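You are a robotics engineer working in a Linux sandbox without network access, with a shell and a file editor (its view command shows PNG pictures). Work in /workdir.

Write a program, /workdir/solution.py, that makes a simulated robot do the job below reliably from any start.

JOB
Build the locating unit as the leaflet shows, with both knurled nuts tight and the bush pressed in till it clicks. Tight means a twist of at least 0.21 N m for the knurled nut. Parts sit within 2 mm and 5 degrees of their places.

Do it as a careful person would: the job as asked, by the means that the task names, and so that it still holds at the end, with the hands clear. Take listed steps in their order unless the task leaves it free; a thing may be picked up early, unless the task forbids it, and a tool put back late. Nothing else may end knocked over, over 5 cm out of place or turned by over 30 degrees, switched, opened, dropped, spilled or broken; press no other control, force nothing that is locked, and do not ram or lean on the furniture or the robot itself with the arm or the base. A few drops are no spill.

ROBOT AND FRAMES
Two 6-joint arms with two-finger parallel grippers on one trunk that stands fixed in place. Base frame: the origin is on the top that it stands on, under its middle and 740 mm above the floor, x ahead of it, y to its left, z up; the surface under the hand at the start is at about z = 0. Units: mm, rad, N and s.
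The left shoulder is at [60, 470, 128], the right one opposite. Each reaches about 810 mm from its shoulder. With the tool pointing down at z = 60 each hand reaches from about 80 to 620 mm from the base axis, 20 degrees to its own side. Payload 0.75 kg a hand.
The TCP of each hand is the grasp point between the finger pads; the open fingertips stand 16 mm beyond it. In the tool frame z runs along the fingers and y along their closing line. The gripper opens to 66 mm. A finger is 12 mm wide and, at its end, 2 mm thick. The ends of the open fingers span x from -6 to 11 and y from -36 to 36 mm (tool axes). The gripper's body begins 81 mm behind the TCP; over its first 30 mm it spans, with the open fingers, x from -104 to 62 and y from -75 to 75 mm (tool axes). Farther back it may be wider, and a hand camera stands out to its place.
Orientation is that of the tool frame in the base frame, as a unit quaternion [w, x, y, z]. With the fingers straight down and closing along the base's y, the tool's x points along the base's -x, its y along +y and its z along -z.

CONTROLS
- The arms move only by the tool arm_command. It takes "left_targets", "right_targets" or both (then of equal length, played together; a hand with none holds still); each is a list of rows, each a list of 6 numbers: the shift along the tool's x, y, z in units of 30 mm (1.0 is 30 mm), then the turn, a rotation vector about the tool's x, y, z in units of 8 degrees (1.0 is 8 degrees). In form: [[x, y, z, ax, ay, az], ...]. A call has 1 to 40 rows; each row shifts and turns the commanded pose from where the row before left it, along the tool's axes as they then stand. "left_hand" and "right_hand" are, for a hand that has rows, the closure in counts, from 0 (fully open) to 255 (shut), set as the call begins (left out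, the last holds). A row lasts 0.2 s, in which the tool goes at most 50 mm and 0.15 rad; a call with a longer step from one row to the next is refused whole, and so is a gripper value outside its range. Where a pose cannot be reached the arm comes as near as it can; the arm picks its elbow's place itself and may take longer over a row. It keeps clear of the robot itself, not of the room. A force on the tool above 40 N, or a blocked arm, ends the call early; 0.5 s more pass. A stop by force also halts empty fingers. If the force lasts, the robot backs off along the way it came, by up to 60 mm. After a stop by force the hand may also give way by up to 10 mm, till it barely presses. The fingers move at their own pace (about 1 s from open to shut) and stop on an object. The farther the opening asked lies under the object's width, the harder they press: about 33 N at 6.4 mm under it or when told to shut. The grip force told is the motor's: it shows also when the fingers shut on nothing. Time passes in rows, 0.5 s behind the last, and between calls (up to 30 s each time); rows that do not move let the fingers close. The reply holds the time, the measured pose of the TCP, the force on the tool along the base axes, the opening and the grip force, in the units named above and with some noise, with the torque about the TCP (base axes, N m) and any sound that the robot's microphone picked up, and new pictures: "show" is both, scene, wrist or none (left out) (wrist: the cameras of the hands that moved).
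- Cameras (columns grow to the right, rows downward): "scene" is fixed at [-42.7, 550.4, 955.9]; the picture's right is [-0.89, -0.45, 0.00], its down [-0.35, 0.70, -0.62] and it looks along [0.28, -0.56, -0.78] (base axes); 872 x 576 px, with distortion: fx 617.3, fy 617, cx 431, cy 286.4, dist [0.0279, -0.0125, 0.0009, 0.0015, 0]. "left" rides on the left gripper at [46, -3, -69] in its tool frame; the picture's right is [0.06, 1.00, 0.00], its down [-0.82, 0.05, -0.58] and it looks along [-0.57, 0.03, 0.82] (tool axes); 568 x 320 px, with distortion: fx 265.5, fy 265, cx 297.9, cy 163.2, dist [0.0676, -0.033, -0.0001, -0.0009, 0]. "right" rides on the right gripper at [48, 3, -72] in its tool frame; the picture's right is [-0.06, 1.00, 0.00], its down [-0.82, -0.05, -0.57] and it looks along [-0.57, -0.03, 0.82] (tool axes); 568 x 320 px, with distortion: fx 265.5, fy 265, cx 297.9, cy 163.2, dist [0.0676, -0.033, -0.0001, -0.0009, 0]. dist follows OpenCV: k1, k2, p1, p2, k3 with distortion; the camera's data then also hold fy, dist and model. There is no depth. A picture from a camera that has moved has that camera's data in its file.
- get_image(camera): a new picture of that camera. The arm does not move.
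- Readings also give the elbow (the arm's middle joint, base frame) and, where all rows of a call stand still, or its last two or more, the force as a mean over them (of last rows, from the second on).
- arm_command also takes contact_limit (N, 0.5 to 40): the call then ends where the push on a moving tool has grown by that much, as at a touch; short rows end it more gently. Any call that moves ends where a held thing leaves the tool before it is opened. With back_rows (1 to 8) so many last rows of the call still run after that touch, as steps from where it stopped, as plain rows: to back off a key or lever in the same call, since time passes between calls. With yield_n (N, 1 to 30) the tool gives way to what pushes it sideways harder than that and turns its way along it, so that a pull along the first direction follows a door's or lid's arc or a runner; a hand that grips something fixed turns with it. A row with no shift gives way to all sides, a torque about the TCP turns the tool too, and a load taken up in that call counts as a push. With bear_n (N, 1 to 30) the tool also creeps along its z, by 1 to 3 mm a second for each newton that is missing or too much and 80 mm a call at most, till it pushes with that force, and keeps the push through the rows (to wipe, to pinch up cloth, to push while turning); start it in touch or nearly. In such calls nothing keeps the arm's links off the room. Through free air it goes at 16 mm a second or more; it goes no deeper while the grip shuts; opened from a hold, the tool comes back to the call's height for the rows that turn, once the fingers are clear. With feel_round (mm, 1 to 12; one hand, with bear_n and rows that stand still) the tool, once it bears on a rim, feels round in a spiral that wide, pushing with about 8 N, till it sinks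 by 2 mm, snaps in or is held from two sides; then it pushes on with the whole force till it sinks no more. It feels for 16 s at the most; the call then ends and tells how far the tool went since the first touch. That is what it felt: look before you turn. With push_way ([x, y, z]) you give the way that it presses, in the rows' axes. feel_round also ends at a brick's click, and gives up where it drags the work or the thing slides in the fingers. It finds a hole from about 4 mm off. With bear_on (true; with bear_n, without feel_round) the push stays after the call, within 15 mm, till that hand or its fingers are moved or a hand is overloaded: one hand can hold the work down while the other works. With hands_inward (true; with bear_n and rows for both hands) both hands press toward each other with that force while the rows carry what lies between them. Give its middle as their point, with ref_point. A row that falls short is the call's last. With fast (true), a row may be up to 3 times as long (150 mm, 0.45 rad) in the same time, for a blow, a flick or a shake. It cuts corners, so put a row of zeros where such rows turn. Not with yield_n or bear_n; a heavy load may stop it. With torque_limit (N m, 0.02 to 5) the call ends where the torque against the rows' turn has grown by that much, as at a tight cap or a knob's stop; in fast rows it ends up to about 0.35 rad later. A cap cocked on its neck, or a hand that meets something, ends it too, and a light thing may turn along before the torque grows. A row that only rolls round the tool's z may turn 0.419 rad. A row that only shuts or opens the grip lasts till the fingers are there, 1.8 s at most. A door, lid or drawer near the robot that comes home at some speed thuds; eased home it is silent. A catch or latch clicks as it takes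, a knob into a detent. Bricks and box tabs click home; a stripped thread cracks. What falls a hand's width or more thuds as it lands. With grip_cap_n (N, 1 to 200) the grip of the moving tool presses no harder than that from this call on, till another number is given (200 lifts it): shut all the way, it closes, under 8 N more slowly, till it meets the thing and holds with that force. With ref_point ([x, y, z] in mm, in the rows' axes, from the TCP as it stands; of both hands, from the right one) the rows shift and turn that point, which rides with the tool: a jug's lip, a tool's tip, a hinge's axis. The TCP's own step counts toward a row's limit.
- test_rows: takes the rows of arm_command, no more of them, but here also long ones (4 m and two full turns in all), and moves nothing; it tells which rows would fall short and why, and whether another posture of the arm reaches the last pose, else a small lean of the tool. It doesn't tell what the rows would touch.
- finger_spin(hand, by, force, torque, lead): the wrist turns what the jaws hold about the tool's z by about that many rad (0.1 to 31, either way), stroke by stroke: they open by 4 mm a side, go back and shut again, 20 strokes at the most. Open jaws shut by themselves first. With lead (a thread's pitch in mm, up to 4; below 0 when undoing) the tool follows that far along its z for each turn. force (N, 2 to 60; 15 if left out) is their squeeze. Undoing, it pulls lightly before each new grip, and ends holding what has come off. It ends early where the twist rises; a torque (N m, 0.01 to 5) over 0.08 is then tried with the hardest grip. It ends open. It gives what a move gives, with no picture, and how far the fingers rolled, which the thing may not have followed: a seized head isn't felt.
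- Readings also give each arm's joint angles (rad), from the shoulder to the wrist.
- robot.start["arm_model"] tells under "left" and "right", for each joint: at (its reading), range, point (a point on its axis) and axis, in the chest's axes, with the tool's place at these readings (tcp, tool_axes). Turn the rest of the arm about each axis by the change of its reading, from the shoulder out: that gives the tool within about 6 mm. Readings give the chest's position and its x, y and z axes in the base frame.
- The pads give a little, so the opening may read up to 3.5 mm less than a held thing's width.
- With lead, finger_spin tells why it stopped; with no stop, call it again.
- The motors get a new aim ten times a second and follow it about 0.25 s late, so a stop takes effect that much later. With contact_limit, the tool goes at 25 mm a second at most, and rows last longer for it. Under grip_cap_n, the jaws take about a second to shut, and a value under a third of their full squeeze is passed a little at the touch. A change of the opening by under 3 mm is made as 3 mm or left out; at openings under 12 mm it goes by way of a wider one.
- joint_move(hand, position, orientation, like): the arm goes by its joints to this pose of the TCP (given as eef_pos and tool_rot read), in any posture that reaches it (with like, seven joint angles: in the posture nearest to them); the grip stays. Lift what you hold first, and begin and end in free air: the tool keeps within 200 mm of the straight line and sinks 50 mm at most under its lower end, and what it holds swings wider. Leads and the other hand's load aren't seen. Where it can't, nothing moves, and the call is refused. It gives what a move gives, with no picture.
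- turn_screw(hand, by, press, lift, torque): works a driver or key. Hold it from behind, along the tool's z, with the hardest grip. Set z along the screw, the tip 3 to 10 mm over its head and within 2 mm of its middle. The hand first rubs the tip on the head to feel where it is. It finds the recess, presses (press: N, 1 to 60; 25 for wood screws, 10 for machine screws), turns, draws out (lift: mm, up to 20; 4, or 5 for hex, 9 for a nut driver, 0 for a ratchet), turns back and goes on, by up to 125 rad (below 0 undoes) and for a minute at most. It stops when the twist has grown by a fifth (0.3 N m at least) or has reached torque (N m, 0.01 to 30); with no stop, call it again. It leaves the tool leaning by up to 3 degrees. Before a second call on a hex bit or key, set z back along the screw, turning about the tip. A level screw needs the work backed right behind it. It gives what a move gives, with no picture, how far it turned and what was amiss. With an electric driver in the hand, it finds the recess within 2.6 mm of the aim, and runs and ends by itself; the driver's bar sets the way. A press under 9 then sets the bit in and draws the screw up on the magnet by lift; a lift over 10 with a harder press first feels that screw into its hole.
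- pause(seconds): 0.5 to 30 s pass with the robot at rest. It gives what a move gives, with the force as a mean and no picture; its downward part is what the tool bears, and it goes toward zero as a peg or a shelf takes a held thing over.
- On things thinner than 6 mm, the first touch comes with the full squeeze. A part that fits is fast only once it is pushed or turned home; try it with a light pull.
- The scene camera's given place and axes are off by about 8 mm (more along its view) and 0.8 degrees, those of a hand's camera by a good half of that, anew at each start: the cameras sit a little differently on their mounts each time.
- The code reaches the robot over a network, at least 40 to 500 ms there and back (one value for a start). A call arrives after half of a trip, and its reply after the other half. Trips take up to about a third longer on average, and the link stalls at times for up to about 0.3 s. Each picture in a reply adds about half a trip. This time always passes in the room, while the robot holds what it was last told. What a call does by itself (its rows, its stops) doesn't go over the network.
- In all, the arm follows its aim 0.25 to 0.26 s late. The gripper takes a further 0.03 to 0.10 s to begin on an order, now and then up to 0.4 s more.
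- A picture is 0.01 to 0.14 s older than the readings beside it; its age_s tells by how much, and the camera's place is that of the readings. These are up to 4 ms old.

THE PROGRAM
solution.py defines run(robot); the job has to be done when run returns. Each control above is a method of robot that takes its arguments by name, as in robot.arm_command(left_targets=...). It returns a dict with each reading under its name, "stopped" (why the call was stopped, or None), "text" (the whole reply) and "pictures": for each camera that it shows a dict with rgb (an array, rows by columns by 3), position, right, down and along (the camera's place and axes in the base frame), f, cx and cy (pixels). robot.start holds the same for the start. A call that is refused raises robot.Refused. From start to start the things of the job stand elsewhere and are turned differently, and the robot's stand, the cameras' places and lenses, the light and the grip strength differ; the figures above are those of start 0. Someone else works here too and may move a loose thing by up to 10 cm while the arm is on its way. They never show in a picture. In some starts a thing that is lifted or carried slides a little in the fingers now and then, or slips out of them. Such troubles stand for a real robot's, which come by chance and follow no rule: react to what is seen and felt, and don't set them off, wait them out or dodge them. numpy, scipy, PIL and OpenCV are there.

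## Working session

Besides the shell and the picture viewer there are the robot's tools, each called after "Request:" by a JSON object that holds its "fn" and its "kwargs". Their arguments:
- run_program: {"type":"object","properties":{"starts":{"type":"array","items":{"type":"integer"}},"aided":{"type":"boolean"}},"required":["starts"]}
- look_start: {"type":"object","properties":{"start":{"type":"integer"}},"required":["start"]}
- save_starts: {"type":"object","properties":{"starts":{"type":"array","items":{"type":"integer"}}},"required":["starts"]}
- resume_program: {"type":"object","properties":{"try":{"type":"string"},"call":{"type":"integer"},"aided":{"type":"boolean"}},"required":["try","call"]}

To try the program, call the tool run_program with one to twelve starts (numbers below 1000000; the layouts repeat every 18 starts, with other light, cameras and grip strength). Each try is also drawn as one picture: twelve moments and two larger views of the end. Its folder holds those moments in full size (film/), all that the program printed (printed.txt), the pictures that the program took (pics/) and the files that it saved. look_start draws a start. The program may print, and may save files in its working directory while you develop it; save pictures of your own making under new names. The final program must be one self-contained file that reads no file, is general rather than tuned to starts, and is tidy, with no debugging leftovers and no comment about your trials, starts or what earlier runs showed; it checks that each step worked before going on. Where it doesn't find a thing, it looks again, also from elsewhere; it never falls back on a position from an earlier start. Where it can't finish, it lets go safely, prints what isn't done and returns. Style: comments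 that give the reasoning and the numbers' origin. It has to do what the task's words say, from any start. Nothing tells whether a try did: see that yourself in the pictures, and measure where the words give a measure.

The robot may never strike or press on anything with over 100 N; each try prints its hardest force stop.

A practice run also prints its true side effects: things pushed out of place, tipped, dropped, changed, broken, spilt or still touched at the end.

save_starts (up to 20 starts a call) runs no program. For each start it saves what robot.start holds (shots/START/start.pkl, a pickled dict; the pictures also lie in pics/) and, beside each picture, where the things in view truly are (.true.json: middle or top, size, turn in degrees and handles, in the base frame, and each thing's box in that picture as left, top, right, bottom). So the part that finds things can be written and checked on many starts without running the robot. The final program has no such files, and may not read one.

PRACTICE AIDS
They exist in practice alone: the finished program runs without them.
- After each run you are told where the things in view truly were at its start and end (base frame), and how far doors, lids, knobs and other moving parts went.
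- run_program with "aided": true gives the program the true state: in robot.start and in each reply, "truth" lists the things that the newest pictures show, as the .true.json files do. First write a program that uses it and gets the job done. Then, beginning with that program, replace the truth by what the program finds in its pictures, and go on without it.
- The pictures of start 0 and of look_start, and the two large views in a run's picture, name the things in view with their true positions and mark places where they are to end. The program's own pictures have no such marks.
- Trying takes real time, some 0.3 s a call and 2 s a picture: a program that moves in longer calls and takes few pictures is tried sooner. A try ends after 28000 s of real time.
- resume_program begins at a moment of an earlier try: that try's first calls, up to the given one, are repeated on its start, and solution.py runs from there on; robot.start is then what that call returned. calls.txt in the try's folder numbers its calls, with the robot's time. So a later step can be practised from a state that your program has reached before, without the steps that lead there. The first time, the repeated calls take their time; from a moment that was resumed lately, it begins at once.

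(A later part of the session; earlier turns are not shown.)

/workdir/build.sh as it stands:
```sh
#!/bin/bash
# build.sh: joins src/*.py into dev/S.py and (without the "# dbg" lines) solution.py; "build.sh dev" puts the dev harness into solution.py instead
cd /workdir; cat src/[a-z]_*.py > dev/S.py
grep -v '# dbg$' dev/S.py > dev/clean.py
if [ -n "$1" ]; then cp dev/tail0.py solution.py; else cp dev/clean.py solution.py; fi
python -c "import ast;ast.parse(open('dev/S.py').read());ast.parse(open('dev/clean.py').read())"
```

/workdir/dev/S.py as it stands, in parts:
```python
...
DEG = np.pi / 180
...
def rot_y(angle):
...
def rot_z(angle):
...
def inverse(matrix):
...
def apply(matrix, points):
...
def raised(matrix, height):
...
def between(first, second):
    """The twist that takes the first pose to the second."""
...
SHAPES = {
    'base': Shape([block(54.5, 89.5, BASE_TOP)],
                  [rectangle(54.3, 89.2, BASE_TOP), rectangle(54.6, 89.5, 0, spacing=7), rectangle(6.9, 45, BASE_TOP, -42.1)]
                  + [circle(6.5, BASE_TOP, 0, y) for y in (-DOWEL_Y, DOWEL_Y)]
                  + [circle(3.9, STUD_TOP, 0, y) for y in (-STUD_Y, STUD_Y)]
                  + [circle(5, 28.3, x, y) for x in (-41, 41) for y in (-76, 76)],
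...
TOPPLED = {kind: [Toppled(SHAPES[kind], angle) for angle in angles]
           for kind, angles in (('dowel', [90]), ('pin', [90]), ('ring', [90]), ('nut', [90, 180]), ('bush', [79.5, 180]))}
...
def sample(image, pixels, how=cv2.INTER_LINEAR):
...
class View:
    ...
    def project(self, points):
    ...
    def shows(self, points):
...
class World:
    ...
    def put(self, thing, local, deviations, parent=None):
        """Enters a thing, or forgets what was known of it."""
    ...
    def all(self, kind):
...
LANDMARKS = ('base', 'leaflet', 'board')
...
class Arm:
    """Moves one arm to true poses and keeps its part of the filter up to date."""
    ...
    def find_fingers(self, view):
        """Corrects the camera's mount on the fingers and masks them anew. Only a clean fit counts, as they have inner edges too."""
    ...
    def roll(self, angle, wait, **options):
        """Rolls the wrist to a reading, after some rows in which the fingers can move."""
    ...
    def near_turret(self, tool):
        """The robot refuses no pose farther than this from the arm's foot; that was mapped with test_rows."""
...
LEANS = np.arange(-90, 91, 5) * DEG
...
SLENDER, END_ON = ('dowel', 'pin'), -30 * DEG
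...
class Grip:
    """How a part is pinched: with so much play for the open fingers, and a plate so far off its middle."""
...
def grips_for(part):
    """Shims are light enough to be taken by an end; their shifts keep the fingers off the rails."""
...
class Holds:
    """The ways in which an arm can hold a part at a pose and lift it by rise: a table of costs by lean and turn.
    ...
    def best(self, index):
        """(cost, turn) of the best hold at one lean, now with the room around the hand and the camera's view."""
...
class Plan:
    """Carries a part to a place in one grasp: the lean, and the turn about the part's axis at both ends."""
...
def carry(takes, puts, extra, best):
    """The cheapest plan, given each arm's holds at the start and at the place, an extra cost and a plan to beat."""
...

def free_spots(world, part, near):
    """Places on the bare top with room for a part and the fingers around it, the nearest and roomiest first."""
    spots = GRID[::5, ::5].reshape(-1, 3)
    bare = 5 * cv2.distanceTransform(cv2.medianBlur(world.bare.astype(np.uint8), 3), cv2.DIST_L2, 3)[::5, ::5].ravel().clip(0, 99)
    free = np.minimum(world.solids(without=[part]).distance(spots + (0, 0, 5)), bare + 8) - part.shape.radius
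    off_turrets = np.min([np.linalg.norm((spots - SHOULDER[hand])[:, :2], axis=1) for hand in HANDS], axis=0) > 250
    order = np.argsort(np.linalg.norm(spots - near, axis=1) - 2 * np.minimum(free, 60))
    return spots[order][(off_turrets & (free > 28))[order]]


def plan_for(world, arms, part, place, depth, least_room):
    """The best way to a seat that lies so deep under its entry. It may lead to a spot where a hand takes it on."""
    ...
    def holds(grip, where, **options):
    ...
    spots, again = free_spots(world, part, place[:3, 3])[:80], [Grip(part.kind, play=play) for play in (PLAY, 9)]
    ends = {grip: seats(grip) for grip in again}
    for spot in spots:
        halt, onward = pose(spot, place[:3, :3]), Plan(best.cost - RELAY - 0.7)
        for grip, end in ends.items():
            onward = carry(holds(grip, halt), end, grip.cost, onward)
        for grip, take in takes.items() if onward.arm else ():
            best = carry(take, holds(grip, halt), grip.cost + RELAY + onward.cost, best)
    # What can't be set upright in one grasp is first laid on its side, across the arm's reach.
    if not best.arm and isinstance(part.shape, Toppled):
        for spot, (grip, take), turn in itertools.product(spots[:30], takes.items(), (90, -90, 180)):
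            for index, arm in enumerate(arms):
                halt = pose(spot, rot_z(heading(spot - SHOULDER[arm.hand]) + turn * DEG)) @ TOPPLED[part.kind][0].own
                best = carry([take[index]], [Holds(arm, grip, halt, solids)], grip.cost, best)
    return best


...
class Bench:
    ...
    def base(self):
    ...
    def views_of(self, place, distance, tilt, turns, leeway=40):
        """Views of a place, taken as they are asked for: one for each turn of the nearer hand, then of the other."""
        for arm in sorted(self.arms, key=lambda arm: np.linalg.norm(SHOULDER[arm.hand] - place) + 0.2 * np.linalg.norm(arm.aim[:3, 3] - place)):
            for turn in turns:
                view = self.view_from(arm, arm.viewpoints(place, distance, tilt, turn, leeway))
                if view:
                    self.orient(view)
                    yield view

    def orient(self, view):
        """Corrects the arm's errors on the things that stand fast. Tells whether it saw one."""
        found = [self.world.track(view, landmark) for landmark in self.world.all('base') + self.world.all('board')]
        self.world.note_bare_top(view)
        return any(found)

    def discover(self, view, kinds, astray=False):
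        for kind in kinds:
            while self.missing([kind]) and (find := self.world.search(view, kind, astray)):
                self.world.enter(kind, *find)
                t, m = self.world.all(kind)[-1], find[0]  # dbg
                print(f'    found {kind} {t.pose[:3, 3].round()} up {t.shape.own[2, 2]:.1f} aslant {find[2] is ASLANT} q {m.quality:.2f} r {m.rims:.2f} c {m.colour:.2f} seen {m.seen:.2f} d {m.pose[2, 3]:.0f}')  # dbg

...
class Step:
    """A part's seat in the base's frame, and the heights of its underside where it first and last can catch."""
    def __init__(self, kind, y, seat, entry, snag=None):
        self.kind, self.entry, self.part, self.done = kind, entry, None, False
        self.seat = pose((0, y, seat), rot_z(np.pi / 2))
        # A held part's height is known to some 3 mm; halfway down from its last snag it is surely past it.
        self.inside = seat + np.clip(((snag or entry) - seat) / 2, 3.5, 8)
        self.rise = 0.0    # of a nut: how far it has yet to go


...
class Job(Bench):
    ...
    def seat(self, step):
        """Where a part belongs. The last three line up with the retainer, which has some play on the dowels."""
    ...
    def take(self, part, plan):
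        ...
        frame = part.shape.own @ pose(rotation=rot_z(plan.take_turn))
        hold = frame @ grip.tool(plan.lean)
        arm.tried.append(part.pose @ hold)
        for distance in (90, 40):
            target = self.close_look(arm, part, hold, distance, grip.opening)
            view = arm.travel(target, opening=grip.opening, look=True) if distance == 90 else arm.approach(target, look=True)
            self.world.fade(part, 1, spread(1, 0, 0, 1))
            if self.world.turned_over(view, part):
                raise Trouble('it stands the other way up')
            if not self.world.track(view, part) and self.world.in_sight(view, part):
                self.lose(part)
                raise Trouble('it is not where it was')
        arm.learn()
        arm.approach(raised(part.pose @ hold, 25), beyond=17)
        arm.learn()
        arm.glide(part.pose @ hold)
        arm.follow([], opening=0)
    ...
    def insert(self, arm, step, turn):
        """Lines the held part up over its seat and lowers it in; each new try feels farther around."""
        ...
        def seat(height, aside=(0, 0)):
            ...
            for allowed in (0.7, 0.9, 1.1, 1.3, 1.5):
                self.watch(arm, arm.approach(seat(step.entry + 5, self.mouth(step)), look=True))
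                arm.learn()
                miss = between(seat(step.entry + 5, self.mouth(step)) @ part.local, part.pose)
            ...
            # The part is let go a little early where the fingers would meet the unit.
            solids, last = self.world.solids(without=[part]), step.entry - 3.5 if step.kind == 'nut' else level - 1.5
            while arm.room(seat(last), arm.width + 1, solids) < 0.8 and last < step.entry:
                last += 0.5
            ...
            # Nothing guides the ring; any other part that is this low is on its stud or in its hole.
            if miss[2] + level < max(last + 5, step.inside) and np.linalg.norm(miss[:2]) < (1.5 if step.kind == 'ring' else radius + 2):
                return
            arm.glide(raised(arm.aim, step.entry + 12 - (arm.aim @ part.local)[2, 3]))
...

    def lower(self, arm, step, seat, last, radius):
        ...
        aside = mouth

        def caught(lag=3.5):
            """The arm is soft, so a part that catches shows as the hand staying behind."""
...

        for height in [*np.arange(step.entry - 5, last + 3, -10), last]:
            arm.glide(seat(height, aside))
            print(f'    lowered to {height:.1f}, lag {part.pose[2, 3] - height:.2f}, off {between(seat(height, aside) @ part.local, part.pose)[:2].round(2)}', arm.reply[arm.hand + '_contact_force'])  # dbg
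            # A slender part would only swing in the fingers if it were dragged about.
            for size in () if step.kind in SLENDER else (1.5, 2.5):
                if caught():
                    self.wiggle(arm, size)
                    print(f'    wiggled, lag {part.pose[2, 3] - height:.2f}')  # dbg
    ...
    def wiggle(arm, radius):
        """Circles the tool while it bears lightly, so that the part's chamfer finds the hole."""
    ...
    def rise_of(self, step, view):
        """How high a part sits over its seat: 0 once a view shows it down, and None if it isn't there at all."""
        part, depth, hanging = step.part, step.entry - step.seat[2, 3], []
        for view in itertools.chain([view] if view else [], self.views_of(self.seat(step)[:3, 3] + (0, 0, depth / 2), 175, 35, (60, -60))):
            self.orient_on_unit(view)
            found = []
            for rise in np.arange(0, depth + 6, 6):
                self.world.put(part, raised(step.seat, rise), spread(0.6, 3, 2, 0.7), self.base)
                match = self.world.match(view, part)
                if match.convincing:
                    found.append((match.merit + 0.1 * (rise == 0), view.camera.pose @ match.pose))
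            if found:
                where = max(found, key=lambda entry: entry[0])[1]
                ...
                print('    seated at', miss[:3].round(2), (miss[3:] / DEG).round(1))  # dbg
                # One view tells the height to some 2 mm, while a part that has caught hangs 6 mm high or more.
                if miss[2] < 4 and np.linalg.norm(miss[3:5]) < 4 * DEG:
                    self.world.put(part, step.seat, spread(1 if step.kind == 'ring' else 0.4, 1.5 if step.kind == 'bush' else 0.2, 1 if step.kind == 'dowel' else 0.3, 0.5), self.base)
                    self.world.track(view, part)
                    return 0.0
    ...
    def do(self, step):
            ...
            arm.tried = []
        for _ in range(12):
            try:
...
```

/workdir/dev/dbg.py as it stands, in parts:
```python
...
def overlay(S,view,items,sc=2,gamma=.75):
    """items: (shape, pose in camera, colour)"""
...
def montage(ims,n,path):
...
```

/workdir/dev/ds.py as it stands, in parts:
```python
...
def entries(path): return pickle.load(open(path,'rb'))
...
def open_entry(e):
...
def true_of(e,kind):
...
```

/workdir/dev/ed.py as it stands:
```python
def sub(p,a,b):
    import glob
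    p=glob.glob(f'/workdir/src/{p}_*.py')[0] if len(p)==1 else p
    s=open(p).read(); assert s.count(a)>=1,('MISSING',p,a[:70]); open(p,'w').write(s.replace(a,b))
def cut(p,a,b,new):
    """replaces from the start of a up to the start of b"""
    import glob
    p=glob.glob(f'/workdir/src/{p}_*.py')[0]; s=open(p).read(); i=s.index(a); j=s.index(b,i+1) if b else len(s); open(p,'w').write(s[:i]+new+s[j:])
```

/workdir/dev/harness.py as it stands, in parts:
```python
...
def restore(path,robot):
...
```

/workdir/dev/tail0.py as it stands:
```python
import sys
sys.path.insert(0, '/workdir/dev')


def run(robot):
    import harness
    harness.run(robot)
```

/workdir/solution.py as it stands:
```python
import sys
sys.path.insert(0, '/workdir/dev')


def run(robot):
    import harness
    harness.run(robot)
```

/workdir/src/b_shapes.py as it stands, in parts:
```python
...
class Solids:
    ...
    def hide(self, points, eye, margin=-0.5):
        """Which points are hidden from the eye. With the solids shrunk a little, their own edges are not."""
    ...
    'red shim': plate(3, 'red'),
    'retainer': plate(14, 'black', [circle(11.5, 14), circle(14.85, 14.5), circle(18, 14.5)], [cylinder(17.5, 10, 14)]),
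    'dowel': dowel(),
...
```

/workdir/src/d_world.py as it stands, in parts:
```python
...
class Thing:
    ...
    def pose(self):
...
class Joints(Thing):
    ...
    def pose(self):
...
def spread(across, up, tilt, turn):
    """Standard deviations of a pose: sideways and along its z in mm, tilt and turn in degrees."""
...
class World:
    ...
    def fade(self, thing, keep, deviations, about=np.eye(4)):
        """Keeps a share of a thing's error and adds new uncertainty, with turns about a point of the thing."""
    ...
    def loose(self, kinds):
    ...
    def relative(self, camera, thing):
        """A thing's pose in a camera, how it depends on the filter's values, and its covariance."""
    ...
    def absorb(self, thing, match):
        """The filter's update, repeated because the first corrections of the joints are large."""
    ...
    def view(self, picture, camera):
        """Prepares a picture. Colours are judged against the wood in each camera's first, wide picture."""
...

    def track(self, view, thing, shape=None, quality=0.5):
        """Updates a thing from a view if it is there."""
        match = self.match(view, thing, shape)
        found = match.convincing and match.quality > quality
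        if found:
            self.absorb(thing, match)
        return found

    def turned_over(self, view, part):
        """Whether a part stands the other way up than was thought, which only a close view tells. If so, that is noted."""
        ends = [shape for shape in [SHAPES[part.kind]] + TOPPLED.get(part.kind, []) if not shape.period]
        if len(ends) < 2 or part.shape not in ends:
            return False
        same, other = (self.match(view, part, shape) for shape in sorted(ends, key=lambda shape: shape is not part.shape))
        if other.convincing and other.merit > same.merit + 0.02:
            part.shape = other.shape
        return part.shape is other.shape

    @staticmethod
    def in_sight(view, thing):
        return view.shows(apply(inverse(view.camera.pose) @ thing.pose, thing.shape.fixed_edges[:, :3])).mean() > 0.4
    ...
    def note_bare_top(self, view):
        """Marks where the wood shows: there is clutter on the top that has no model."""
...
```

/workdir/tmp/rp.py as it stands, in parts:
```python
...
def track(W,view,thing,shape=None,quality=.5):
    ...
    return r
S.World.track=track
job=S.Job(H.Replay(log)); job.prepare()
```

View /workdir/tmp/a.png

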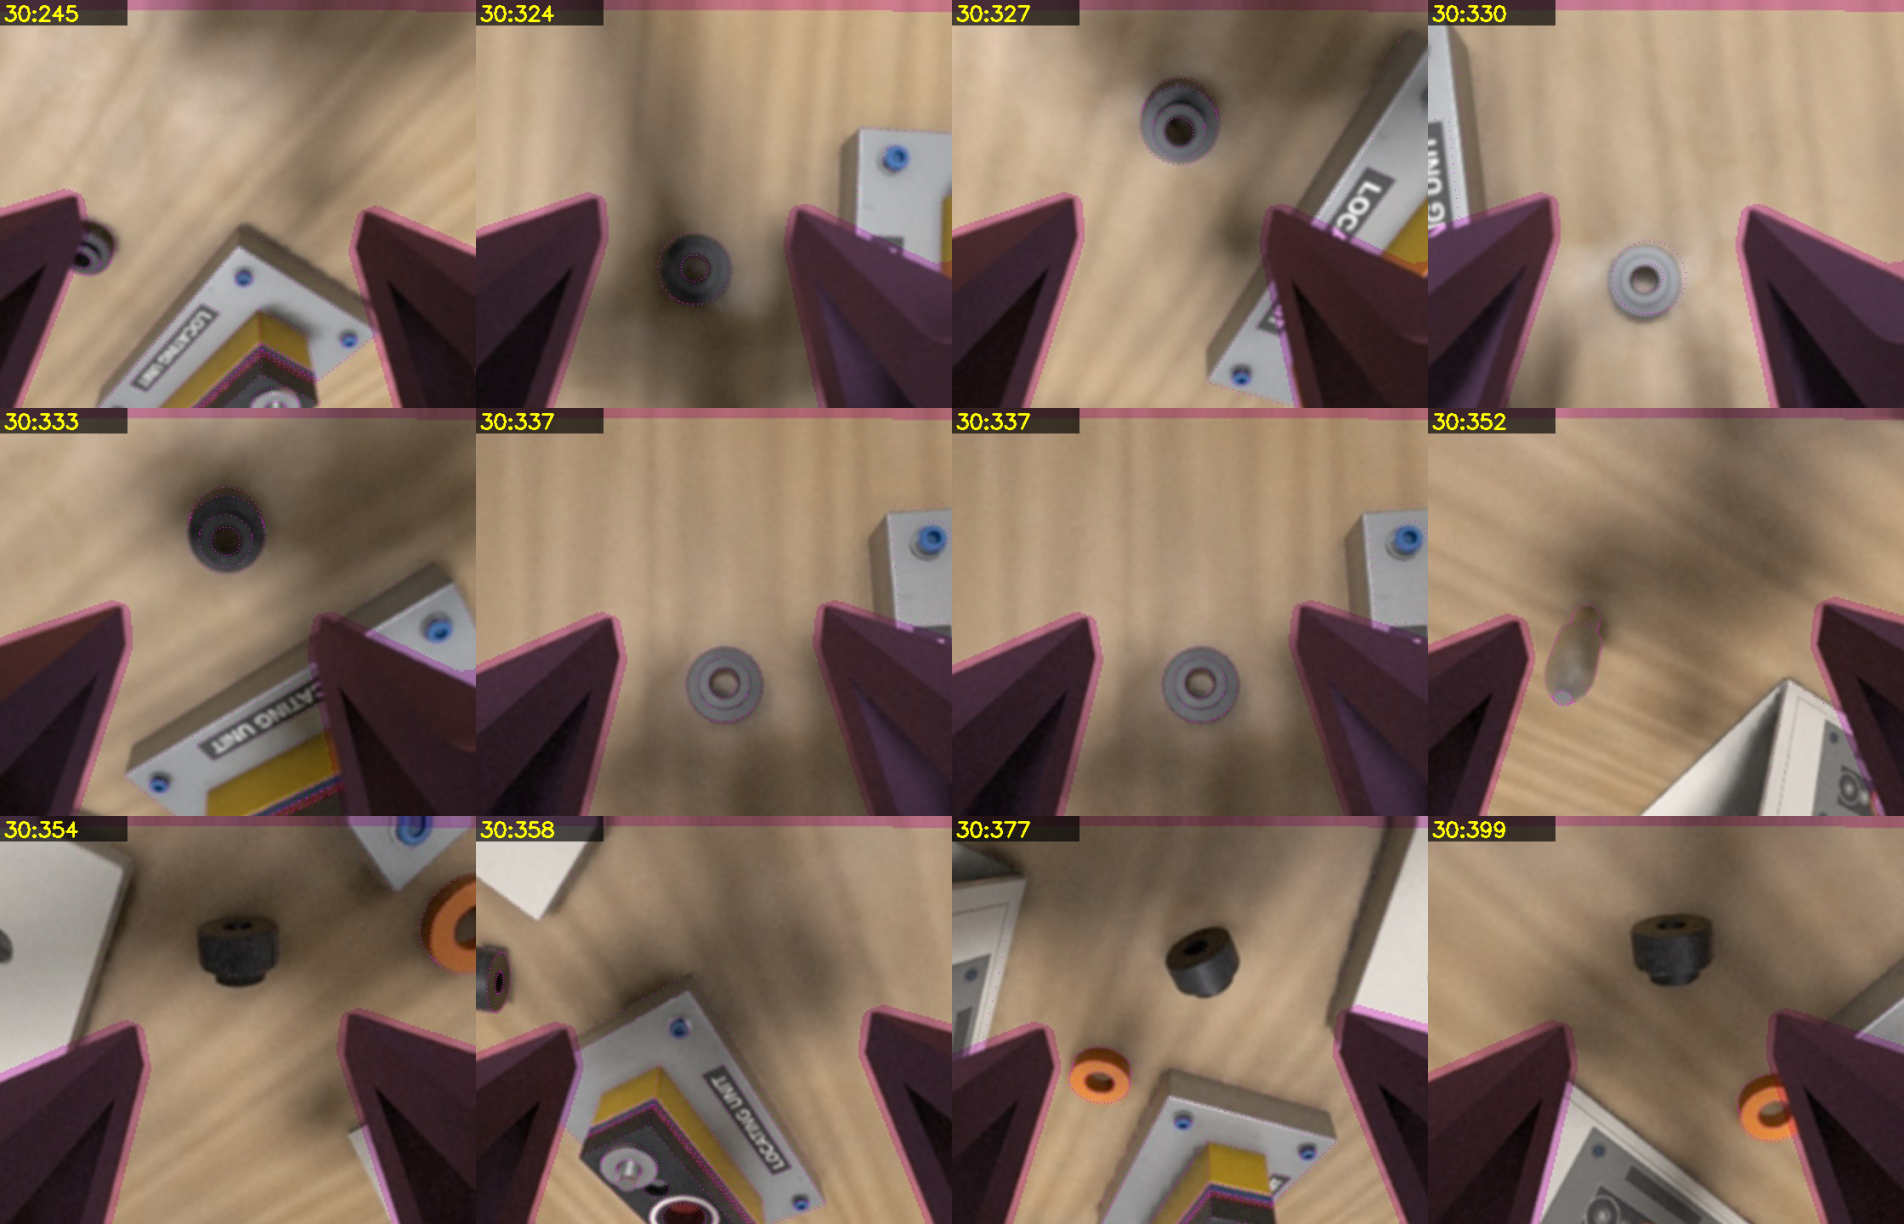

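```bash
cd /workdir; export OMP_NUM_THREADS=1 OPENBLAS_NUM_THREADS=1; export PYTHONPATH=$PYTHONPATH:/workdir/dev; cat > tmp/ly2.py <<'E'
import sys,time; sys.path.insert(0,'/workdir/dev')
import harness as H, S, numpy as np
np.set_printoptions(precision=2,suppress=True,linewidth=200)
job=H.restore('/workdir/runs/018_start30/ck/323.pkl',None); W=job.world
S.Arm.admits=lambda s,t:not s.near_turret(t)
step=next(s for s in job.steps if not s.done); part=W.loose(['nut'])[0]
print([(t.kind,t.pose[:3,3].round()) for t in W.things if t.kind and t.parent is None])
part.shape=S.TOPPLED['nut'][0]
for yaw in range(0,360,30):
    part.local=S.pose((381,-93,0),S.rot_z(yaw*S.DEG)); t0=time.process_time()
    p=S.plan_for(W,job.arms,part,job.seat(step),10,3)
    solids=W.solids(without=[part]); g=S.grips_for(part)[0]
    ok=[[int(S.LEANS[i]/S.DEG) for i in range(len(S.LEANS)) if h.best(i)[0]<np.inf] for h in(S.Holds(a,g,part.pose@part.shape.own,solids) for a in job.arms)]
    print(yaw,p.arm and p.arm.hand,round(p.lean/S.DEG),round(p.cost,1),p.place[:3,3].round(),p.place[2,2].round(),ok,'%.0fs'%(time.process_time()-t0))
E
python tmp/ly2.py
```

```text
[('base', array([346.,  50.,  -0.])), ('leaflet', array([589.,  85.,   0.])), ('board', array([ 307., -246.,   -0.])), ('bush', array([ 286., -291.,   22.])), ('ring', array([437., -23.,   0.])), ('pin', array([ 514., -242.,    0.])), ('green shim', array([392., 401.,  20.])), ('rails', array([393., 402.,   0.])), ('rails', array([465., 382.,   0.])), ('rails', array([319., 420.,   0.])), ('nut', array([226.,  78.,  -0.]))]
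0 right -90 0.2 [417. -83.  15.] 0.0 [[], [-90, -85, -80, -75, -70, -65, -59, -55, 70, 75, 80, 85, 90]] 5s
30 right 90 0.2 [ 403. -108.   15.] 0.0 [[], [-90, -85, -80, -75, -70, -65, 65, 70, 75, 80, 85, 90]] 2s
60 right 90 0.2 [ 403. -108.   15.] 0.0 [[], [-90, -85, 80, 85, 90]] 7s
90 right 90 0.2 [ 403. -108.   15.] 0.0 [[], [-90, -85, -80, 75, 80, 85, 90]] 16s
120 right -90 0.2 [417. -83.  15.] 0.0 [[], [-90, -85, -80, 80, 85, 90]] 13s
150 right -90 0.1 [417. -83.  15.] 0.0 [[], [-90, -85, -80, -75, 75, 80, 85, 90]] 21s
180 right 55 12.7 [385. -90.   0.] 1.0 [[-45, 45], [-90, -85, -80, -75, -70, -65, -59, -55, -50, -45, 45, 50, 55, 59, 65, 70, 75, 80, 85, 90]] 6s
210 right 55 13.2 [385. -90.   0.] 1.0 [[], [-90, -85, -80, -75, -70, -65, -59, -55, -50, -45, 55, 59, 65, 70, 75, 80, 85, 90]] 5s
240 right -90 0.0 [417. -83.  15.] 0.0 [[], [-90, -85, -80, -75, -70, -65, -59, 59, 65, 70, 75, 80, 85, 90]] 3s
270 right 55 12.6 [385. -90.   0.] 1.0 [[], [-90, -85, -80, -75, -70, -65, -59, -55, -50, -45, 55, 59, 65, 70, 75, 80, 85, 90]] 6s
300 right 45 11.4 [ 435. -165.    0.] 1.0 [[], [-90, -85, -80, -75, -70, -65, -59, -55, -50, -45, -40, 45, 50, 55, 59, 65, 70, 75, 80, 85, 90]] 2s
330 right 45 11.3 [ 435. -165.    0.] 1.0 [[], [-90, -85, -80, -75, -70, -65, -59, -55, -50, -45, -40, -35, 45, 50, 55, 59, 65, 70, 75, 80, 85, 90]] 2s
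```

```bash
cd /workdir; export OMP_NUM_THREADS=1 OPENBLAS_NUM_THREADS=1; export PYTHONPATH=$PYTHONPATH:/workdir/dev; cat > tmp/e1.py <<'E'
from ed import *
cut('d',"    def track(self, view, thing, shape=None, quality=0.5):","    @staticmethod\n    def in_sight",'''    def track(self, view, thing, shape=None, quality=0.5):
        """Updates a thing from a view if it is there. Where it had to be sought widely, a poor fit may be chance."""
        match, wide = self.match(view, thing, shape), np.diag(self.relative(view.camera, thing)[2]).max() > 10 ** 2
        found = match.convincing and match.quality > quality and (not wide or (match.seen > 0.4 and match.quality > 0.7))
        if found:
            self.absorb(thing, match)
        return found

    def turned_over(self, view, part):
        """Notes if a part is upside down after all. From afar, or along its axis, it passes for an upright one."""
        flipped = TOPPLED.get(part.kind, [None])[-1]
        if part.shape is not SHAPES[part.kind] or not flipped or flipped.period:
            return False
        match = self.match(view, part, flipped)
        if match.convincing and match.merit > self.match(view, part).merit + 0.02:
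            part.shape = flipped
        return part.shape is flipped

''')
sub('g',"'it stands the other way up'","'it is upside down'")
cut('g',"    def orient(self, view):","    def discover",'''    def orient(self, view):
        """Corrects the arm's errors on the things that stand fast, and gives those that it saw."""
        found = [landmark for landmark in self.world.all('base') + self.world.all('board') if self.world.track(view, landmark)]
        self.world.note_bare_top(view)
        return found

''')
sub('g',"""                if view:
                    seen += self.orient(arm.find_fingers(view))
""","""                if view and landmark in self.orient(arm.find_fingers(view)):
                    seen += 1
                elif view:
                    # A false fit may have misled the filter, so it is made less sure of itself.
                    self.world.fade(arm.joints, 1, np.full(6, 1.2 * DEG))
                    for thing in self.world.loose(LANDMARKS):
                        self.world.fade(thing, 1, spread(8, 0, 0, 1.5))
""")
sub('g',"""            solids, last = self.world.solids(without=[part]), step.entry - 3.5 if step.kind == 'nut' else level - 1.5
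""","""            solids, last = self.world.solids(without=[part]), step.last
""")
sub('g',"""            if miss[2] + level < max(last + 5, step.inside) and np.linalg.norm(miss[:2]) < (1.5 if step.kind == 'ring' else radius + 2):
""","""            low = miss[2] + level < (step.entry - 3.5 if step.kind == 'bush' else max(last + 5, step.inside))
            if low and np.linalg.norm(miss[:2]) < (1.5 if step.kind == 'ring' else radius + 2):
""")
sub('g',"""        self.rise = 0.0    # of a nut""","""        # How low it is carried. A nut stops on its thread; the bush would roll out of the grip under a long push.
        self.last = {'nut': entry - 3.5, 'bush': entry - 8}.get(kind, seat - 1.5)
        self.rise = 0.0    # of a nut""")
sub('g',"np.arange(step.entry - 5, last + 3, -10)","np.arange(step.entry - 5, last + 2, -10)")
sub('g',"""            # A slender part would only swing in the fingers if it were dragged about.
            for size in () if step.kind in SLENDER else (1.5, 2.5):
                if caught():
""","""            # The bush has so little play that it catches every other time, and too near this height to tell.
            if step.kind == 'bush' and height > step.last:
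                self.wiggle(arm, 1.3)
                print(f'    wiggled anyway, lag {part.pose[2, 3] - height:.2f}')  # dbg
            # A slender part would only swing in the fingers if it were dragged about.
            for size in () if step.kind in SLENDER else (1.5, 2.5):
                if caught():
""")
sub('g',"""        part, depth, hanging = step.part, step.entry - step.seat[2, 3], []
""","""        part, depth, hanging = step.part, step.entry - step.seat[2, 3], []
        ways = [(raised(step.seat, rise), spread(0.6, 3, 2, 0.7), 0.1 * (rise == 0)) for rise in np.arange(0, depth + 6, 6)]
        if step.kind == 'bush':
            # It may also lie cocked in the mouth of its hole, with its middle 4 mm over that.
            ways += [(pose((0, 0, step.entry + 4), rot_z(way) @ rot_y(tilt * DEG) @ rot_z(np.pi / 2 - way)) @ pose((0, 0, -8.5)), spread(2, 2, 8, 1), -0.05)
                     for tilt in (18, 36) for way in np.arange(8) * np.pi / 4]
""")
sub('g',"""            for rise in np.arange(0, depth + 6, 6):
                self.world.put(part, raised(step.seat, rise), spread(0.6, 3, 2, 0.7), self.base)
                match = self.world.match(view, part)
                if match.convincing:
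                    found.append((match.merit + 0.1 * (rise == 0), view.camera.pose @ match.pose))
""","""            for local, deviations, favour in ways:
                self.world.put(part, local, deviations, self.base)
                match = self.world.match(view, part)
                if match.convincing:
                    found.append((match.merit + favour, view.camera.pose @ match.pose))
""")
sub('g',"""                # One view tells the height to some 2 mm, while a part that has caught hangs 6 mm high or more.
                if miss[2] < 4 and np.linalg.norm(miss[3:5]) < 4 * DEG:
""","""                # One view tells the height to some 2 mm, while a part that has caught hangs 6 mm high or more.
                # The bush only has to stand straight in its hole, as it is yet to be pressed.
                if miss[2] < (7.5 if step.kind == 'bush' else 4) and np.linalg.norm(miss[3:5]) < 4 * DEG:
""")
sub('g',"for _ in range(12):","for _ in range(16):")
cut('f',"    # What can't be set upright in one grasp",None,'''    # What can't be set upright in one grasp is first laid on its side, somewhere and somehow that it can.
    if not best.arm and isinstance(part.shape, Toppled):
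        side = Grip(part.kind, 0)
        for spot in spots[:40]:
            upright = holds(side, pose(spot))
            for turn in np.arange(8) * np.pi / 4:
                halt = pose(spot, rot_z(turn)) @ TOPPLED[part.kind][0].own
                onward = carry(holds(side, halt), upright, 0, Plan(best.cost - 0.7))
                for grip, take in takes.items() if onward.arm else ():
                    best = carry(take, holds(grip, halt), grip.cost + onward.cost, best)
    return best


''')
E
python tmp/e1.py; ./build.sh dev; python tmp/rp.py 018 27 23 | grep -v None | cut -c1-170; python tmp/ly2.py | cut -c1-60
```

```text
[6]     found base [205. 102.  -0.] up 1.0 aslant False q 0.91 r 0.90 c 1.00 seen 0.95 d 428
[6]     found leaflet [478.  40.   0.] up 1.0 aslant False q 0.93 r 0.93 c 0.94 seen 0.76 d 529
[8]   track base False q 0.52 c 0.63 seen 0.21 strain 4.4 moved [-2.2  1.7 22.3] [2.5 1.  4.4] sd [37.3 33.1 18.5] [3.7 3.6 6.1]
[8]     found board [ 232. -166.    0.] up 1.0 aslant False q 0.92 r 0.92 c 0.97 seen 0.72 d 481
[9]   track base True q 0.92 c 0.99 seen 0.88 strain 1.3 moved [-13.1  -2.8   1.7] [ 0.3 -0.3  4.5] sd [20.4 12.8  3.5] [0.5 1.2 4.4]
[9]   track board True q 0.89 c 0.96 seen 1.00 strain 1.1 moved [-1.6  0.3  1.2] [-0.   0.1 -0.1] sd [3.8 2.5 1.3] [0.4 0.3 0.2]
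[10]   track base True q 0.96 c 1.00 seen 0.86 strain 1.6 moved [ 0.1 -1.6  0.7] [-0.1  0.1  0. ] sd [1.2 1.1 1. ] [0.3 0.3 0.3]
[10]   track board True q 0.92 c 0.94 seen 0.43 strain 0.9 moved [ 0.2 -0.4 -0.1] [ 0.  -0.1  0. ] sd [0.6 0.8 1. ] [0.3 0.2 0.2]
[11]   track base True q 0.93 c 1.00 seen 0.83 strain 1.2 moved [-0.2 -0.8 -0.2] [-0.2  0.1 -0.1] sd [1.  0.8 0.8] [0.3 0.3 0.2]
[11]   track board True q 0.91 c 0.93 seen 0.24 strain 2.6 moved [-1.1 -0.4  0.7] [0.  0.2 0.1] sd [0.5 0.6 0.9] [0.2 0.2 0.2]
[12]   track base True q 0.98 c 0.93 seen 0.60 strain 0.6 moved [-0.1 -0.   0. ] [ 0.1  0.  -0. ] sd [0.8 0.8 0.6] [0.2 0.2 0.2]
[12]   track board True q 0.86 c 0.95 seen 1.00 strain 1.2 moved [ 0.1  0.5 -0.2] [ 0.  -0.1 -0.1] sd [0.4 0.6 0.8] [0.2 0.2 0.2]
[13]   track base True q 0.97 c 1.00 seen 0.85 strain 0.7 moved [ 0.   0.  -0.1] [ 0.1  0.  -0.1] sd [0.7 0.7 0.7] [0.2 0.2 0.2]
[13]   track board False q 0.93 c 0.97 seen 0.09 strain 0.6 moved [-0.1 -0.   0.1] [0.  0.1 0. ] sd [0.3 0.5 0.8] [0.2 0.2 0.2]
[14]   track base True q 1.00 c 0.92 seen 0.62 strain 1.1 moved [ 0.6 -0.5  0.2] [-0. -0.  0.] sd [0.8 0.8 0.7] [0.2 0.2 0.2]
[14]   track board True q 0.89 c 0.97 seen 0.94 strain 0.7 moved [ 0.2 -0.1  0.4] [-0.  0.  0.] sd [0.4 0.6 0.7] [0.2 0.2 0.2]
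[16]   track base True q 0.93 c 1.00 seen 0.96 strain 1.8 moved [ 3.5 -1.3 -1.2] [ 0.  -0.1 -0.4] sd [3.5 3.8 1.5] [0.3 0.4 0.4]
[16]   track board False q 0.00 c 0.00 seen 0.00 strain 0.0 moved [0. 0. 0.] [0. 0. 0.] sd [0.6 0.7 1.1] [0.3 0.2 0.2]
[17]   track base True q 0.89 c 0.98 seen 0.89 strain 2.3 moved [-1.5 -0.5  0.8] [-0.6  0.   0.3] sd [1.3 1.4 1.5] [0.4 0.3 0.2]
[17]   track board True q 0.82 c 0.94 seen 0.30 strain 0.7 moved [-0.1  0.1  0.4] [-0.1  0.  -0. ] sd [0.3 0.7 0.9] [0.2 0.2 0.2]
[18]   track base True q 0.91 c 1.00 seen 0.85 strain 1.4 moved [1.  0.3 0.6] [-0.1 -0.1 -0.1] sd [0.9 0.9 0.9] [0.2 0.2 0.2]
[18]   track board False q 0.00 c 0.00 seen 0.00 strain 0.0 moved [0. 0. 0.] [0. 0. 0.] sd [0.4 0.6 0.8] [0.2 0.2 0.2]
[19]   track base True q 0.91 c 1.00 seen 0.86 strain 0.5 moved [-0.  0.  0.] [-0.1  0.  -0. ] sd [0.9 0.9 0.9] [0.2 0.2 0.2]
[19]   track board False q 0.00 c 0.00 seen 0.00 strain 0.0 moved [0. 0. 0.] [0. 0. 0.] sd [0.3 0.6 0.8] [0.2 0.2 0.2]
[20]   track base True q 0.93 c 0.99 seen 0.86 strain 1.2 moved [-0.5  0.6  0.1] [-0.  0.  0.] sd [0.7 0.7 0.6] [0.2 0.2 0.2]
[20]   track board False q 0.67 c 0.88 seen 0.10 strain 0.2 moved [-0.   0.   0.1] [-0. -0. -0.] sd [0.3 0.6 0.8] [0.2 0.2 0.2]
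[21]   track base True q 0.92 c 1.00 seen 0.43 strain 1.0 moved [ 0.5 -0.1 -0.1] [ 0.1  0.  -0.1] sd [1.7 1.  1.3] [0.2 0.2 0.2]
[21]   track board True q 1.00 c 0.91 seen 0.56 strain 0.7 moved [ 0.2 -0.1  0.1] [ 0. -0.  0.] sd [0.5 0.7 0.8] [0.2 0.2 0.2]
[21]     found nut [187. -75.  22.] up 1.0 aslant False q 0.93 r 0.93 c 0.98 seen 1.00 d 310
[21]     found nut [ 191. -140.   22.] up 1.0 aslant False q 0.83 r 0.80 c 0.99 seen 1.00 d 281
[21]     found bush [ 195. -205.   22.] up 1.0 aslant False q 1.00 r 1.00 c 0.96 seen 0.46 d 252
[21]     found dowel [263. -80.   5.] up 1.0 aslant False q 0.91 r 0.93 c 1.00 seen 0.74 d 340
[21]     found dowel [ 267. -140.    5.] up 1.0 aslant False q 0.73 r 0.82 c 1.00 seen 0.74 d 314
[22]   track base False q 0.96 c 0.90 seen 0.13 strain 1.3 moved [ 0.5  0.  -0.3] [ 0.1 -0.1 -0.1] sd [0.9 0.7 0.9] [0.2 0.2 0.2]
[22]   track board True q 0.99 c 0.41 seen 0.55 strain 0.4 moved [-0.   0.1 -0.2] [-0. -0. -0.] sd [0.7 0.7 0.7] [0.2 0.2 0.2]
[22]     found washer [ 199. -270.   34.] up 1.0 aslant False q 0.92 r 0.92 c 1.00 seen 0.43 d 211
[22]     found washer [ 273. -266.   34.] up 1.0 aslant False q 0.80 r 0.79 c 1.00 seen 1.00 d 256
[23]   track base False q 0.00 c 0.00 seen 0.00 strain 0.0 moved [0. 0. 0.] [0. 0. 0.] sd [1.  0.8 1.2] [0.2 0.2 0.2]
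[23]   track board True q 1.00 c 0.87 seen 0.55 strain 1.3 moved [ 0.7 -0.4  0.4] [-0.  -0.2 -0.1] sd [0.8 0.8 0.7] [0.2 0.2 0.2]
[('base', array([346.,  50.,  -0.])), ('leaflet', array([589
0 right 90 5.8 [378. -83.  15.] 0.0 [[], [-90, -85, -80, -75
30 right 90 5.7 [378. -83.  15.] 0.0 [[], [-90, -85, -80, -7
60 right 90 5.7 [378. -83.  15.] 0.0 [[], [-90, -85, 80, 85,
90 right 90 5.8 [378. -83.  15.] 0.0 [[], [-90, -85, -80, 75
120 right 90 5.8 [378. -83.  15.] 0.0 [[], [-90, -85, -80, 8
150 right -90 5.8 [378. -83.  15.] 0.0 [[], [-90, -85, -80, 
180 right 55 12.7 [385. -90.   0.] 1.0 [[-45, 45], [-90, -85
210 right 55 13.2 [385. -90.   0.] 1.0 [[], [-90, -85, -80, 
240 right -90 5.7 [378. -83.  15.] 0.0 [[], [-90, -85, -80, 
270 right 55 12.6 [385. -90.   0.] 1.0 [[], [-90, -85, -80, 
300 right 45 11.4 [ 435. -165.    0.] 1.0 [[], [-90, -85, -8
330 right 45 11.3 [ 435. -165.    0.] 1.0 [[], [-90, -85, -8replay ends at 24
```

```bash
cd /workdir; export OMP_NUM_THREADS=1 OPENBLAS_NUM_THREADS=1; export PYTHONPATH=$PYTHONPATH:/workdir/dev; cat > tmp/e1.py <<'E'
from ed import *
sub('f',"def free_spots(world, part, near):","def free_spots(world, part, near, room=28):")
sub('f',"(off_turrets & (free > 28))","(off_turrets & (free > room))")
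sub('f',"""somewhere and somehow that it can.
""","""somewhere and somehow that it can, with room to roll.
""")
sub('f',"for spot in spots[:40]:","for spot in [*free_spots(world, part, place[:3, 3], 60)[:30], *spots[:20]]:\n            if best.arm and np.linalg.norm(spot - best.place[:3, 3]) > 80:\n                break")
E
python tmp/e1.py; ./build.sh dev; sed 's/^S.World.track=track/S.World.track=track\nimport inspect; src=inspect.getsource(tr).replace("10 ** 2","1e9"); ns={}; exec("class A:\\n"+src,S.__dict__,ns); tr=ns["A"].track/' tmp/rp.py > tmp/rp2.py;  python tmp/rp2.py 018 27 23 | grep -v None | cut -c1-170 | head -30; cat tmp/mk1.txt tmp/mk2.txt
```

```text
[6]     found base [205. 102.  -0.] up 1.0 aslant False q 0.91 r 0.90 c 1.00 seen 0.95 d 428
[6]     found leaflet [478.  40.   0.] up 1.0 aslant False q 0.93 r 0.93 c 0.94 seen 0.76 d 529
[8]   track base True q 0.52 c 0.63 seen 0.21 strain 4.4 moved [-2.2  1.7 22.3] [2.5 1.  4.4] sd [37.3 33.1 18.5] [3.7 3.6 6.1]
[8]     found board [ 229. -156.   -0.] up 1.0 aslant False q 0.93 r 0.93 c 0.98 seen 0.70 d 470
[9]   track base False q 0.63 c 0.98 seen 0.87 strain 9.0 moved [-10.7  12.7 -13.5] [-0.3 -0.3 -0.3] sd [2.5 5.9 2.2] [0.4 0.7 0.5]
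[9]   track board False q 0.89 c 0.96 seen 1.00 strain 6.7 moved [-17.3  12.5 -10.9] [2.8 0.8 0.3] sd [5.4 2.7 2. ] [0.7 0.4 0.2]
[10]   track base True q 0.96 c 1.00 seen 0.86 strain 5.3 moved [ -5.   15.1 -14.7] [-2.3  0.7  0.1] sd [14.8 14.7 11.1] [1.9 1.6 2.3]
[10]   track board True q 0.92 c 0.88 seen 0.43 strain 1.5 moved [-6.4 -1.2  1.1] [0.2 0.  1.1] sd [ 9.3 11.9  1.3] [0.4 0.3 1.9]
[11]   track base True q 0.94 c 1.00 seen 0.84 strain 2.3 moved [3.5 0.7 0.2] [ 0.5  0.5 -0.1] sd [2.  1.1 1.3] [0.5 0.4 0.2]
[11]   track board True q 0.91 c 0.93 seen 0.24 strain 2.2 moved [-1.1 -0.2  1.2] [0.  0.4 0.1] sd [0.6 0.7 1.2] [0.3 0.3 0.3]
[12]   track base True q 0.98 c 0.93 seen 0.60 strain 1.3 moved [ 0.1 -0.9  0. ] [ 0.1 -0.1 -0. ] sd [1.  1.1 0.7] [0.3 0.3 0.2]
[12]   track board True q 0.87 c 0.95 seen 1.00 strain 1.5 moved [0.2 0.4 0.3] [-0.   0.2  0. ] sd [0.5 0.6 1.1] [0.3 0.3 0.2]
[13]   track base True q 0.97 c 1.00 seen 0.85 strain 1.2 moved [ 0.7 -0.2 -0.4] [ 0.  -0.2 -0. ] sd [0.8 0.8 0.7] [0.3 0.3 0.2]
[13]   track board False q 0.93 c 0.97 seen 0.09 strain 0.8 moved [-0.1 -0.   0.2] [0.  0.2 0. ] sd [0.4 0.6 0.8] [0.2 0.2 0.2]
[14]   track base True q 1.00 c 0.92 seen 0.62 strain 1.0 moved [ 0.2 -0.5  0.2] [0.  0.1 0. ] sd [0.8 0.8 0.7] [0.2 0.2 0.2]
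[14]   track board True q 0.87 c 0.97 seen 0.94 strain 1.3 moved [ 0.2 -0.1  0.7] [-0.1  0.2  0. ] sd [0.4 0.6 0.7] [0.2 0.2 0.2]
[16]   track base False q 0.31 c 0.92 seen 1.00 strain 6.2 moved [23.  -8.1 -0. ] [-0.1 -0.4  2.9] sd [5.9 4.3 1.5] [0.3 0.4 0.8]
[16]   track board False q 0.00 c 0.00 seen 0.00 strain 0.0 moved [0. 0. 0.] [0. 0. 0.] sd [4.3 7.1 1.7] [0.4 0.3 0.8]
[17]   track base True q 0.89 c 0.98 seen 0.89 strain 2.5 moved [ 28.7 -15.4   6.1] [ 0.3  0.  -0. ] sd [17.8 14.  14.9] [2.1 1.4 2.4]
[17]   track board True q 0.82 c 0.94 seen 0.30 strain 1.4 moved [ -8.4 -10.7   0.2] [-0.   0.   0.8] sd [ 9.  10.8  1.2] [0.3 0.3 1.9]
[18]   track base True q 0.91 c 1.00 seen 0.85 strain 2.7 moved [ 0.7 -3.  -0.7] [ 0.1 -0.6 -0.5] sd [1.2 2.1 1.6] [0.4 0.4 0.3]
[18]   track board False q 0.00 c 0.00 seen 0.00 strain 0.0 moved [0. 0. 0.] [0. 0. 0.] sd [0.7 0.9 1. ] [0.3 0.2 0.3]
[19]   track base True q 0.91 c 1.00 seen 0.86 strain 1.1 moved [-0.8 -0.7  0.3] [0.  0.2 0.1] sd [1.  1.2 0.9] [0.3 0.3 0.2]
[19]   track board False q 0.00 c 0.00 seen 0.00 strain 0.0 moved [0. 0. 0.] [0. 0. 0.] sd [0.6 0.9 1. ] [0.2 0.2 0.3]
[20]   track base True q 0.94 c 0.99 seen 0.86 strain 0.7 moved [-0.2  0.4  0.1] [0.1 0.  0.1] sd [0.7 0.7 0.7] [0.2 0.2 0.2]
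[20]   track board False q 0.67 c 0.88 seen 0.10 strain 0.1 moved [ 0.   0.1 -0. ] [-0. -0. -0.] sd [0.6 0.9 0.9] [0.2 0.2 0.3]
[21]   track base True q 0.91 c 1.00 seen 0.43 strain 1.6 moved [-3.4 -0.3 -0.1] [ 0.1  0.3 -0. ] sd [3.  1.  1.4] [0.2 0.3 0.2]
[21]   track board True q 1.00 c 0.91 seen 0.56 strain 0.3 moved [ 0.1 -0.2  0. ] [ 0. -0.  0.] sd [0.7 1.  0.9] [0.2 0.2 0.3]
[21]     found nut [195. -77.  22.] up 1.0 aslant False q 0.92 r 0.91 c 0.98 seen 1.00 d 310
[21]     found nut [ 198. -142.   22.] up 1.0 aslant False q 0.84 r 0.81 c 0.99 seen 1.00 d 280
30 the nut could not be fitted 436
30 191
35 162
21 cut 357
21 148
28 cut 420
28 177replay ends at 24
```

```bash
cd /workdir; export OMP_NUM_THREADS=1 OPENBLAS_NUM_THREADS=1; export PYTHONPATH=$PYTHONPATH:/workdir/dev; cat > tmp/cock.py <<'E'
from ds import *
import time
ims=[]
for st,ns in(('018_21',(348,349,353)),('018_28',(369,370,389,390,410))):
  D={e['n']:e for e in entries(f'/workdir/data/{st}.pkl')}
  for n in ns:
    e=D[n]; W,arm,view=open_entry(e); base=W.all('base')[0]; W.track(view,base); W.track(view,W.all('retainer')[0]); part=W.all('bush')[0]; step=S.Step('bush',0,63,76); depth=13
    ways=[(S.raised(step.seat, rise), S.spread(0.6, 3, 2, 0.7), 0.1 * (rise == 0)) for rise in np.arange(0, depth + 6, 6)]
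    ways+=[(S.pose((0, 0, step.entry + 4), S.rot_z(way) @ S.rot_y(tilt * S.DEG) @ S.rot_z(np.pi / 2 - way)) @ S.pose((0, 0, -8.5)), S.spread(2, 2, 8, 1), -0.05) for tilt in (18, 36) for way in np.arange(8) * np.pi / 4]
    F=[]; t0=time.process_time()
    for l,d,f in ways:
        W.put(part,l,d,base); m=W.match(view,part); F.append((m.merit+f if m.convincing else 0,m))
    k=int(np.argmax([f[0] for f in F])); m=F[k][1]; miss=S.between(base.pose@step.seat,view.camera.pose@m.pose)
    print(st,n,k,np.round([f[0] for f in F],2),miss[:3].round(1),(miss[3:]/S.DEG).round(0),[(t['centre'],t['tilt']) for t in true_of(e,'bush')],'%.1fs'%(time.process_time()-t0))
    im=overlay(S,view,[(m.shape,m.pose,(0,255,0))],4); u=(view.project(m.pose[:3,3])*4).astype(int)
    im=np.pad(im,((200,200),(200,200),(0,0))); ims.append(im[u[1]:u[1]+400,u[0]:u[0]+400])
montage(ims,4,'/workdir/tmp/a.png')
E
python tmp/cock.py; cat > tmp/nc.py <<'E'
from ds import *
for e in entries('/workdir/data/018_30.pkl'):
    if e['n']<350: continue
    W,arm,view=open_entry(e)
    for part in W.loose(['nut']):
        m=W.match(view,part)
        if m.quality>.6 and m.seen>.6:
            sk=part.shape.skin; sk=sk[~part.shape.body.hide(sk,S.inverse(m.pose)[:3,3])]; sk=S.apply(m.pose,sk); sk=sk[view.shows(sk)]
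            t=S.sample(view.tints,view.project(sk)[None])[0]-view.wood
            print(e['n'],'q %.2f c %.2f'%(m.quality,m.colour),np.percentile(t,(10,50,90),axis=0).T.round(2).tolist())
E
python tmp/nc.py | head -20
```

```text
018_21 348 0 [0.48 0.   0.   0.   0.39 0.32 0.35 0.36 0.39 0.39 0.39 0.36 0.32 0.28 0.33 0.   0.   0.37 0.   0.31] [-0.5  1.5 10.3] [-5. -1. -0.] [([339.0, -50.0, 80.0], 36)] 0.4s
018_21 349 16 [0.44 0.   0.   0.   0.42 0.34 0.41 0.42 0.45 0.38 0.41 0.37 0.31 0.   0.   0.42 0.58 0.36 0.37 0.  ] [ 0.3 -2.9  9.1] [-35.   7.  -2.] [([339.0, -50.0, 80.0], 36)] 0.4s
018_21 353 16 [0.   0.   0.45 0.   0.44 0.46 0.53 0.64 0.68 0.41 0.42 0.4  0.4  0.36 0.51 0.64 0.68 0.   0.4  0.42] [-0.4 -3.4 11.9] [-35.   6.  -2.] [([339.0, -50.0, 80.0], 36)] 0.4s
018_28 369 0 [0.85 0.75 0.73 0.   0.68 0.69 0.7  0.74 0.74 0.74 0.74 0.74 0.39 0.   0.   0.   0.66 0.69 0.58 0.52] [0.  1.  8.9] [-6. -2.  0.] [([239.0, 50.0, 80.0], 17)] 0.4s
018_28 370 9 [0.48 0.41 0.   0.45 0.43 0.43 0.41 0.53 0.65 0.67 0.66 0.45 0.41 0.36 0.   0.   0.65 0.67 0.43 0.4 ] [ 1.3 -2.   9.7] [-15.  -8.  -1.] [([239.0, 50.0, 80.0], 17)] 0.4s
018_28 389 0 [0.8  0.72 0.71 0.   0.67 0.7  0.7  0.67 0.75 0.59 0.61 0.66 0.33 0.53 0.63 0.5  0.43 0.41 0.38 0.43] [ 1.1 -0.3  6.7] [-3. -1.  0.] [([240.0, 50.0, 77.0], 4)] 0.4s
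018_28 390 0 [1.02 0.94 0.92 0.   0.82 0.49 0.71 0.72 0.87 0.8  0.76 0.77 0.   0.39 0.49 0.47 0.54 0.43 0.   0.  ] [-0.2 -0.3  4.8] [-2. -0.  0.] [([240.0, 50.0, 77.0], 4)] 0.4s
018_28 410 0 [1.02 0.88 0.58 0.   0.58 0.83 0.81 0.82 0.77 0.79 0.78 0.79 0.45 0.74 0.77 0.82 0.77 0.69 0.43 0.  ] [ 0.1 -0.2  1.7] [0. 2. 0.] [([240.0, 51.0, 73.0], 0)] 0.4s
353 q 0.84 c 0.53 [[-0.19, -0.04, 0.04], [-0.03, 0.12, 0.32], [-1.83, -1.45, -0.56]]
354 q 0.92 c 0.40 [[-0.17, -0.01, 0.03], [-0.02, 0.06, 0.3], [-1.71, -1.49, -1.34]]
359 q 0.85 c 0.55 [[-0.18, -0.04, 0.03], [-0.01, 0.13, 0.33], [-1.93, -1.48, -0.68]]
360 q 0.81 c 0.48 [[-0.18, -0.03, 0.03], [-0.04, 0.09, 0.27], [-1.85, -1.37, -1.01]]
361 q 0.75 c 0.45 [[-0.17, -0.03, 0.03], [-0.03, 0.06, 0.29], [-1.9, -1.46, -1.12]]
377 q 0.92 c 0.39 [[-0.18, -0.01, 0.04], [-0.02, 0.06, 0.33], [-1.74, -1.61, -0.72]]
379 q 0.88 c 0.40 [[-0.19, -0.01, 0.04], [-0.01, 0.07, 0.32], [-1.67, -1.52, -0.61]]
381 q 0.89 c 0.38 [[-0.19, -0.01, 0.03], [-0.02, 0.05, 0.33], [-1.74, -1.57, -0.66]]
383 q 0.91 c 0.41 [[-0.19, -0.01, 0.05], [-0.02, 0.05, 0.33], [-1.72, -1.58, -0.67]]
384 q 0.91 c 0.45 [[-0.18, -0.03, 0.02], [-0.03, 0.08, 0.3], [-1.65, -1.31, -1.18]]
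385 q 0.75 c 0.40 [[-0.16, -0.01, 0.03], [-0.03, 0.07, 0.28], [-1.75, -1.61, -1.27]]
398 q 0.71 c 0.53 [[-0.19, -0.04, 0.03], [-0.01, 0.11, 0.34], [-1.48, -0.69, -0.36]]
399 q 0.93 c 0.36 [[-0.17, 0.0, 0.04], [-0.09, -0.0, 0.3], [-1.49, -1.33, -1.13]]
405 q 0.72 c 0.55 [[-0.19, -0.04, 0.02], [-0.02, 0.11, 0.33], [-1.49, -0.69, -0.42]]
406 q 0.91 c 0.40 [[-0.19, 0.0, 0.04], [-0.06, 0.0, 0.32], [-1.35, -1.21, -1.0]]
407 q 0.84 c 0.44 [[-0.17, -0.0, 0.05], [-0.07, -0.0, 0.28], [-1.7, -1.57, -1.21]]
420 q 0.72 c 0.54 [[-0.2, -0.05, 0.02], [-0.01, 0.12, 0.33], [-1.42, -0.69, -0.38]]
421 q 0.88 c 0.44 [[-0.18, 0.0, 0.04], [-0.07, 0.03, 0.31], [-1.42, -1.24, -1.05]]
422 q 0.81 c 0.44 [[-0.16, 0.01, 0.06], [-0.08, 0.01, 0.26], [-1.65, -1.54, -1.16]]
435 q 0.77 c 0.55 [[-0.19, -0.06, 0.02], [-0.01, 0.11, 0.33], [-1.48, -0.74, -0.48]]
```

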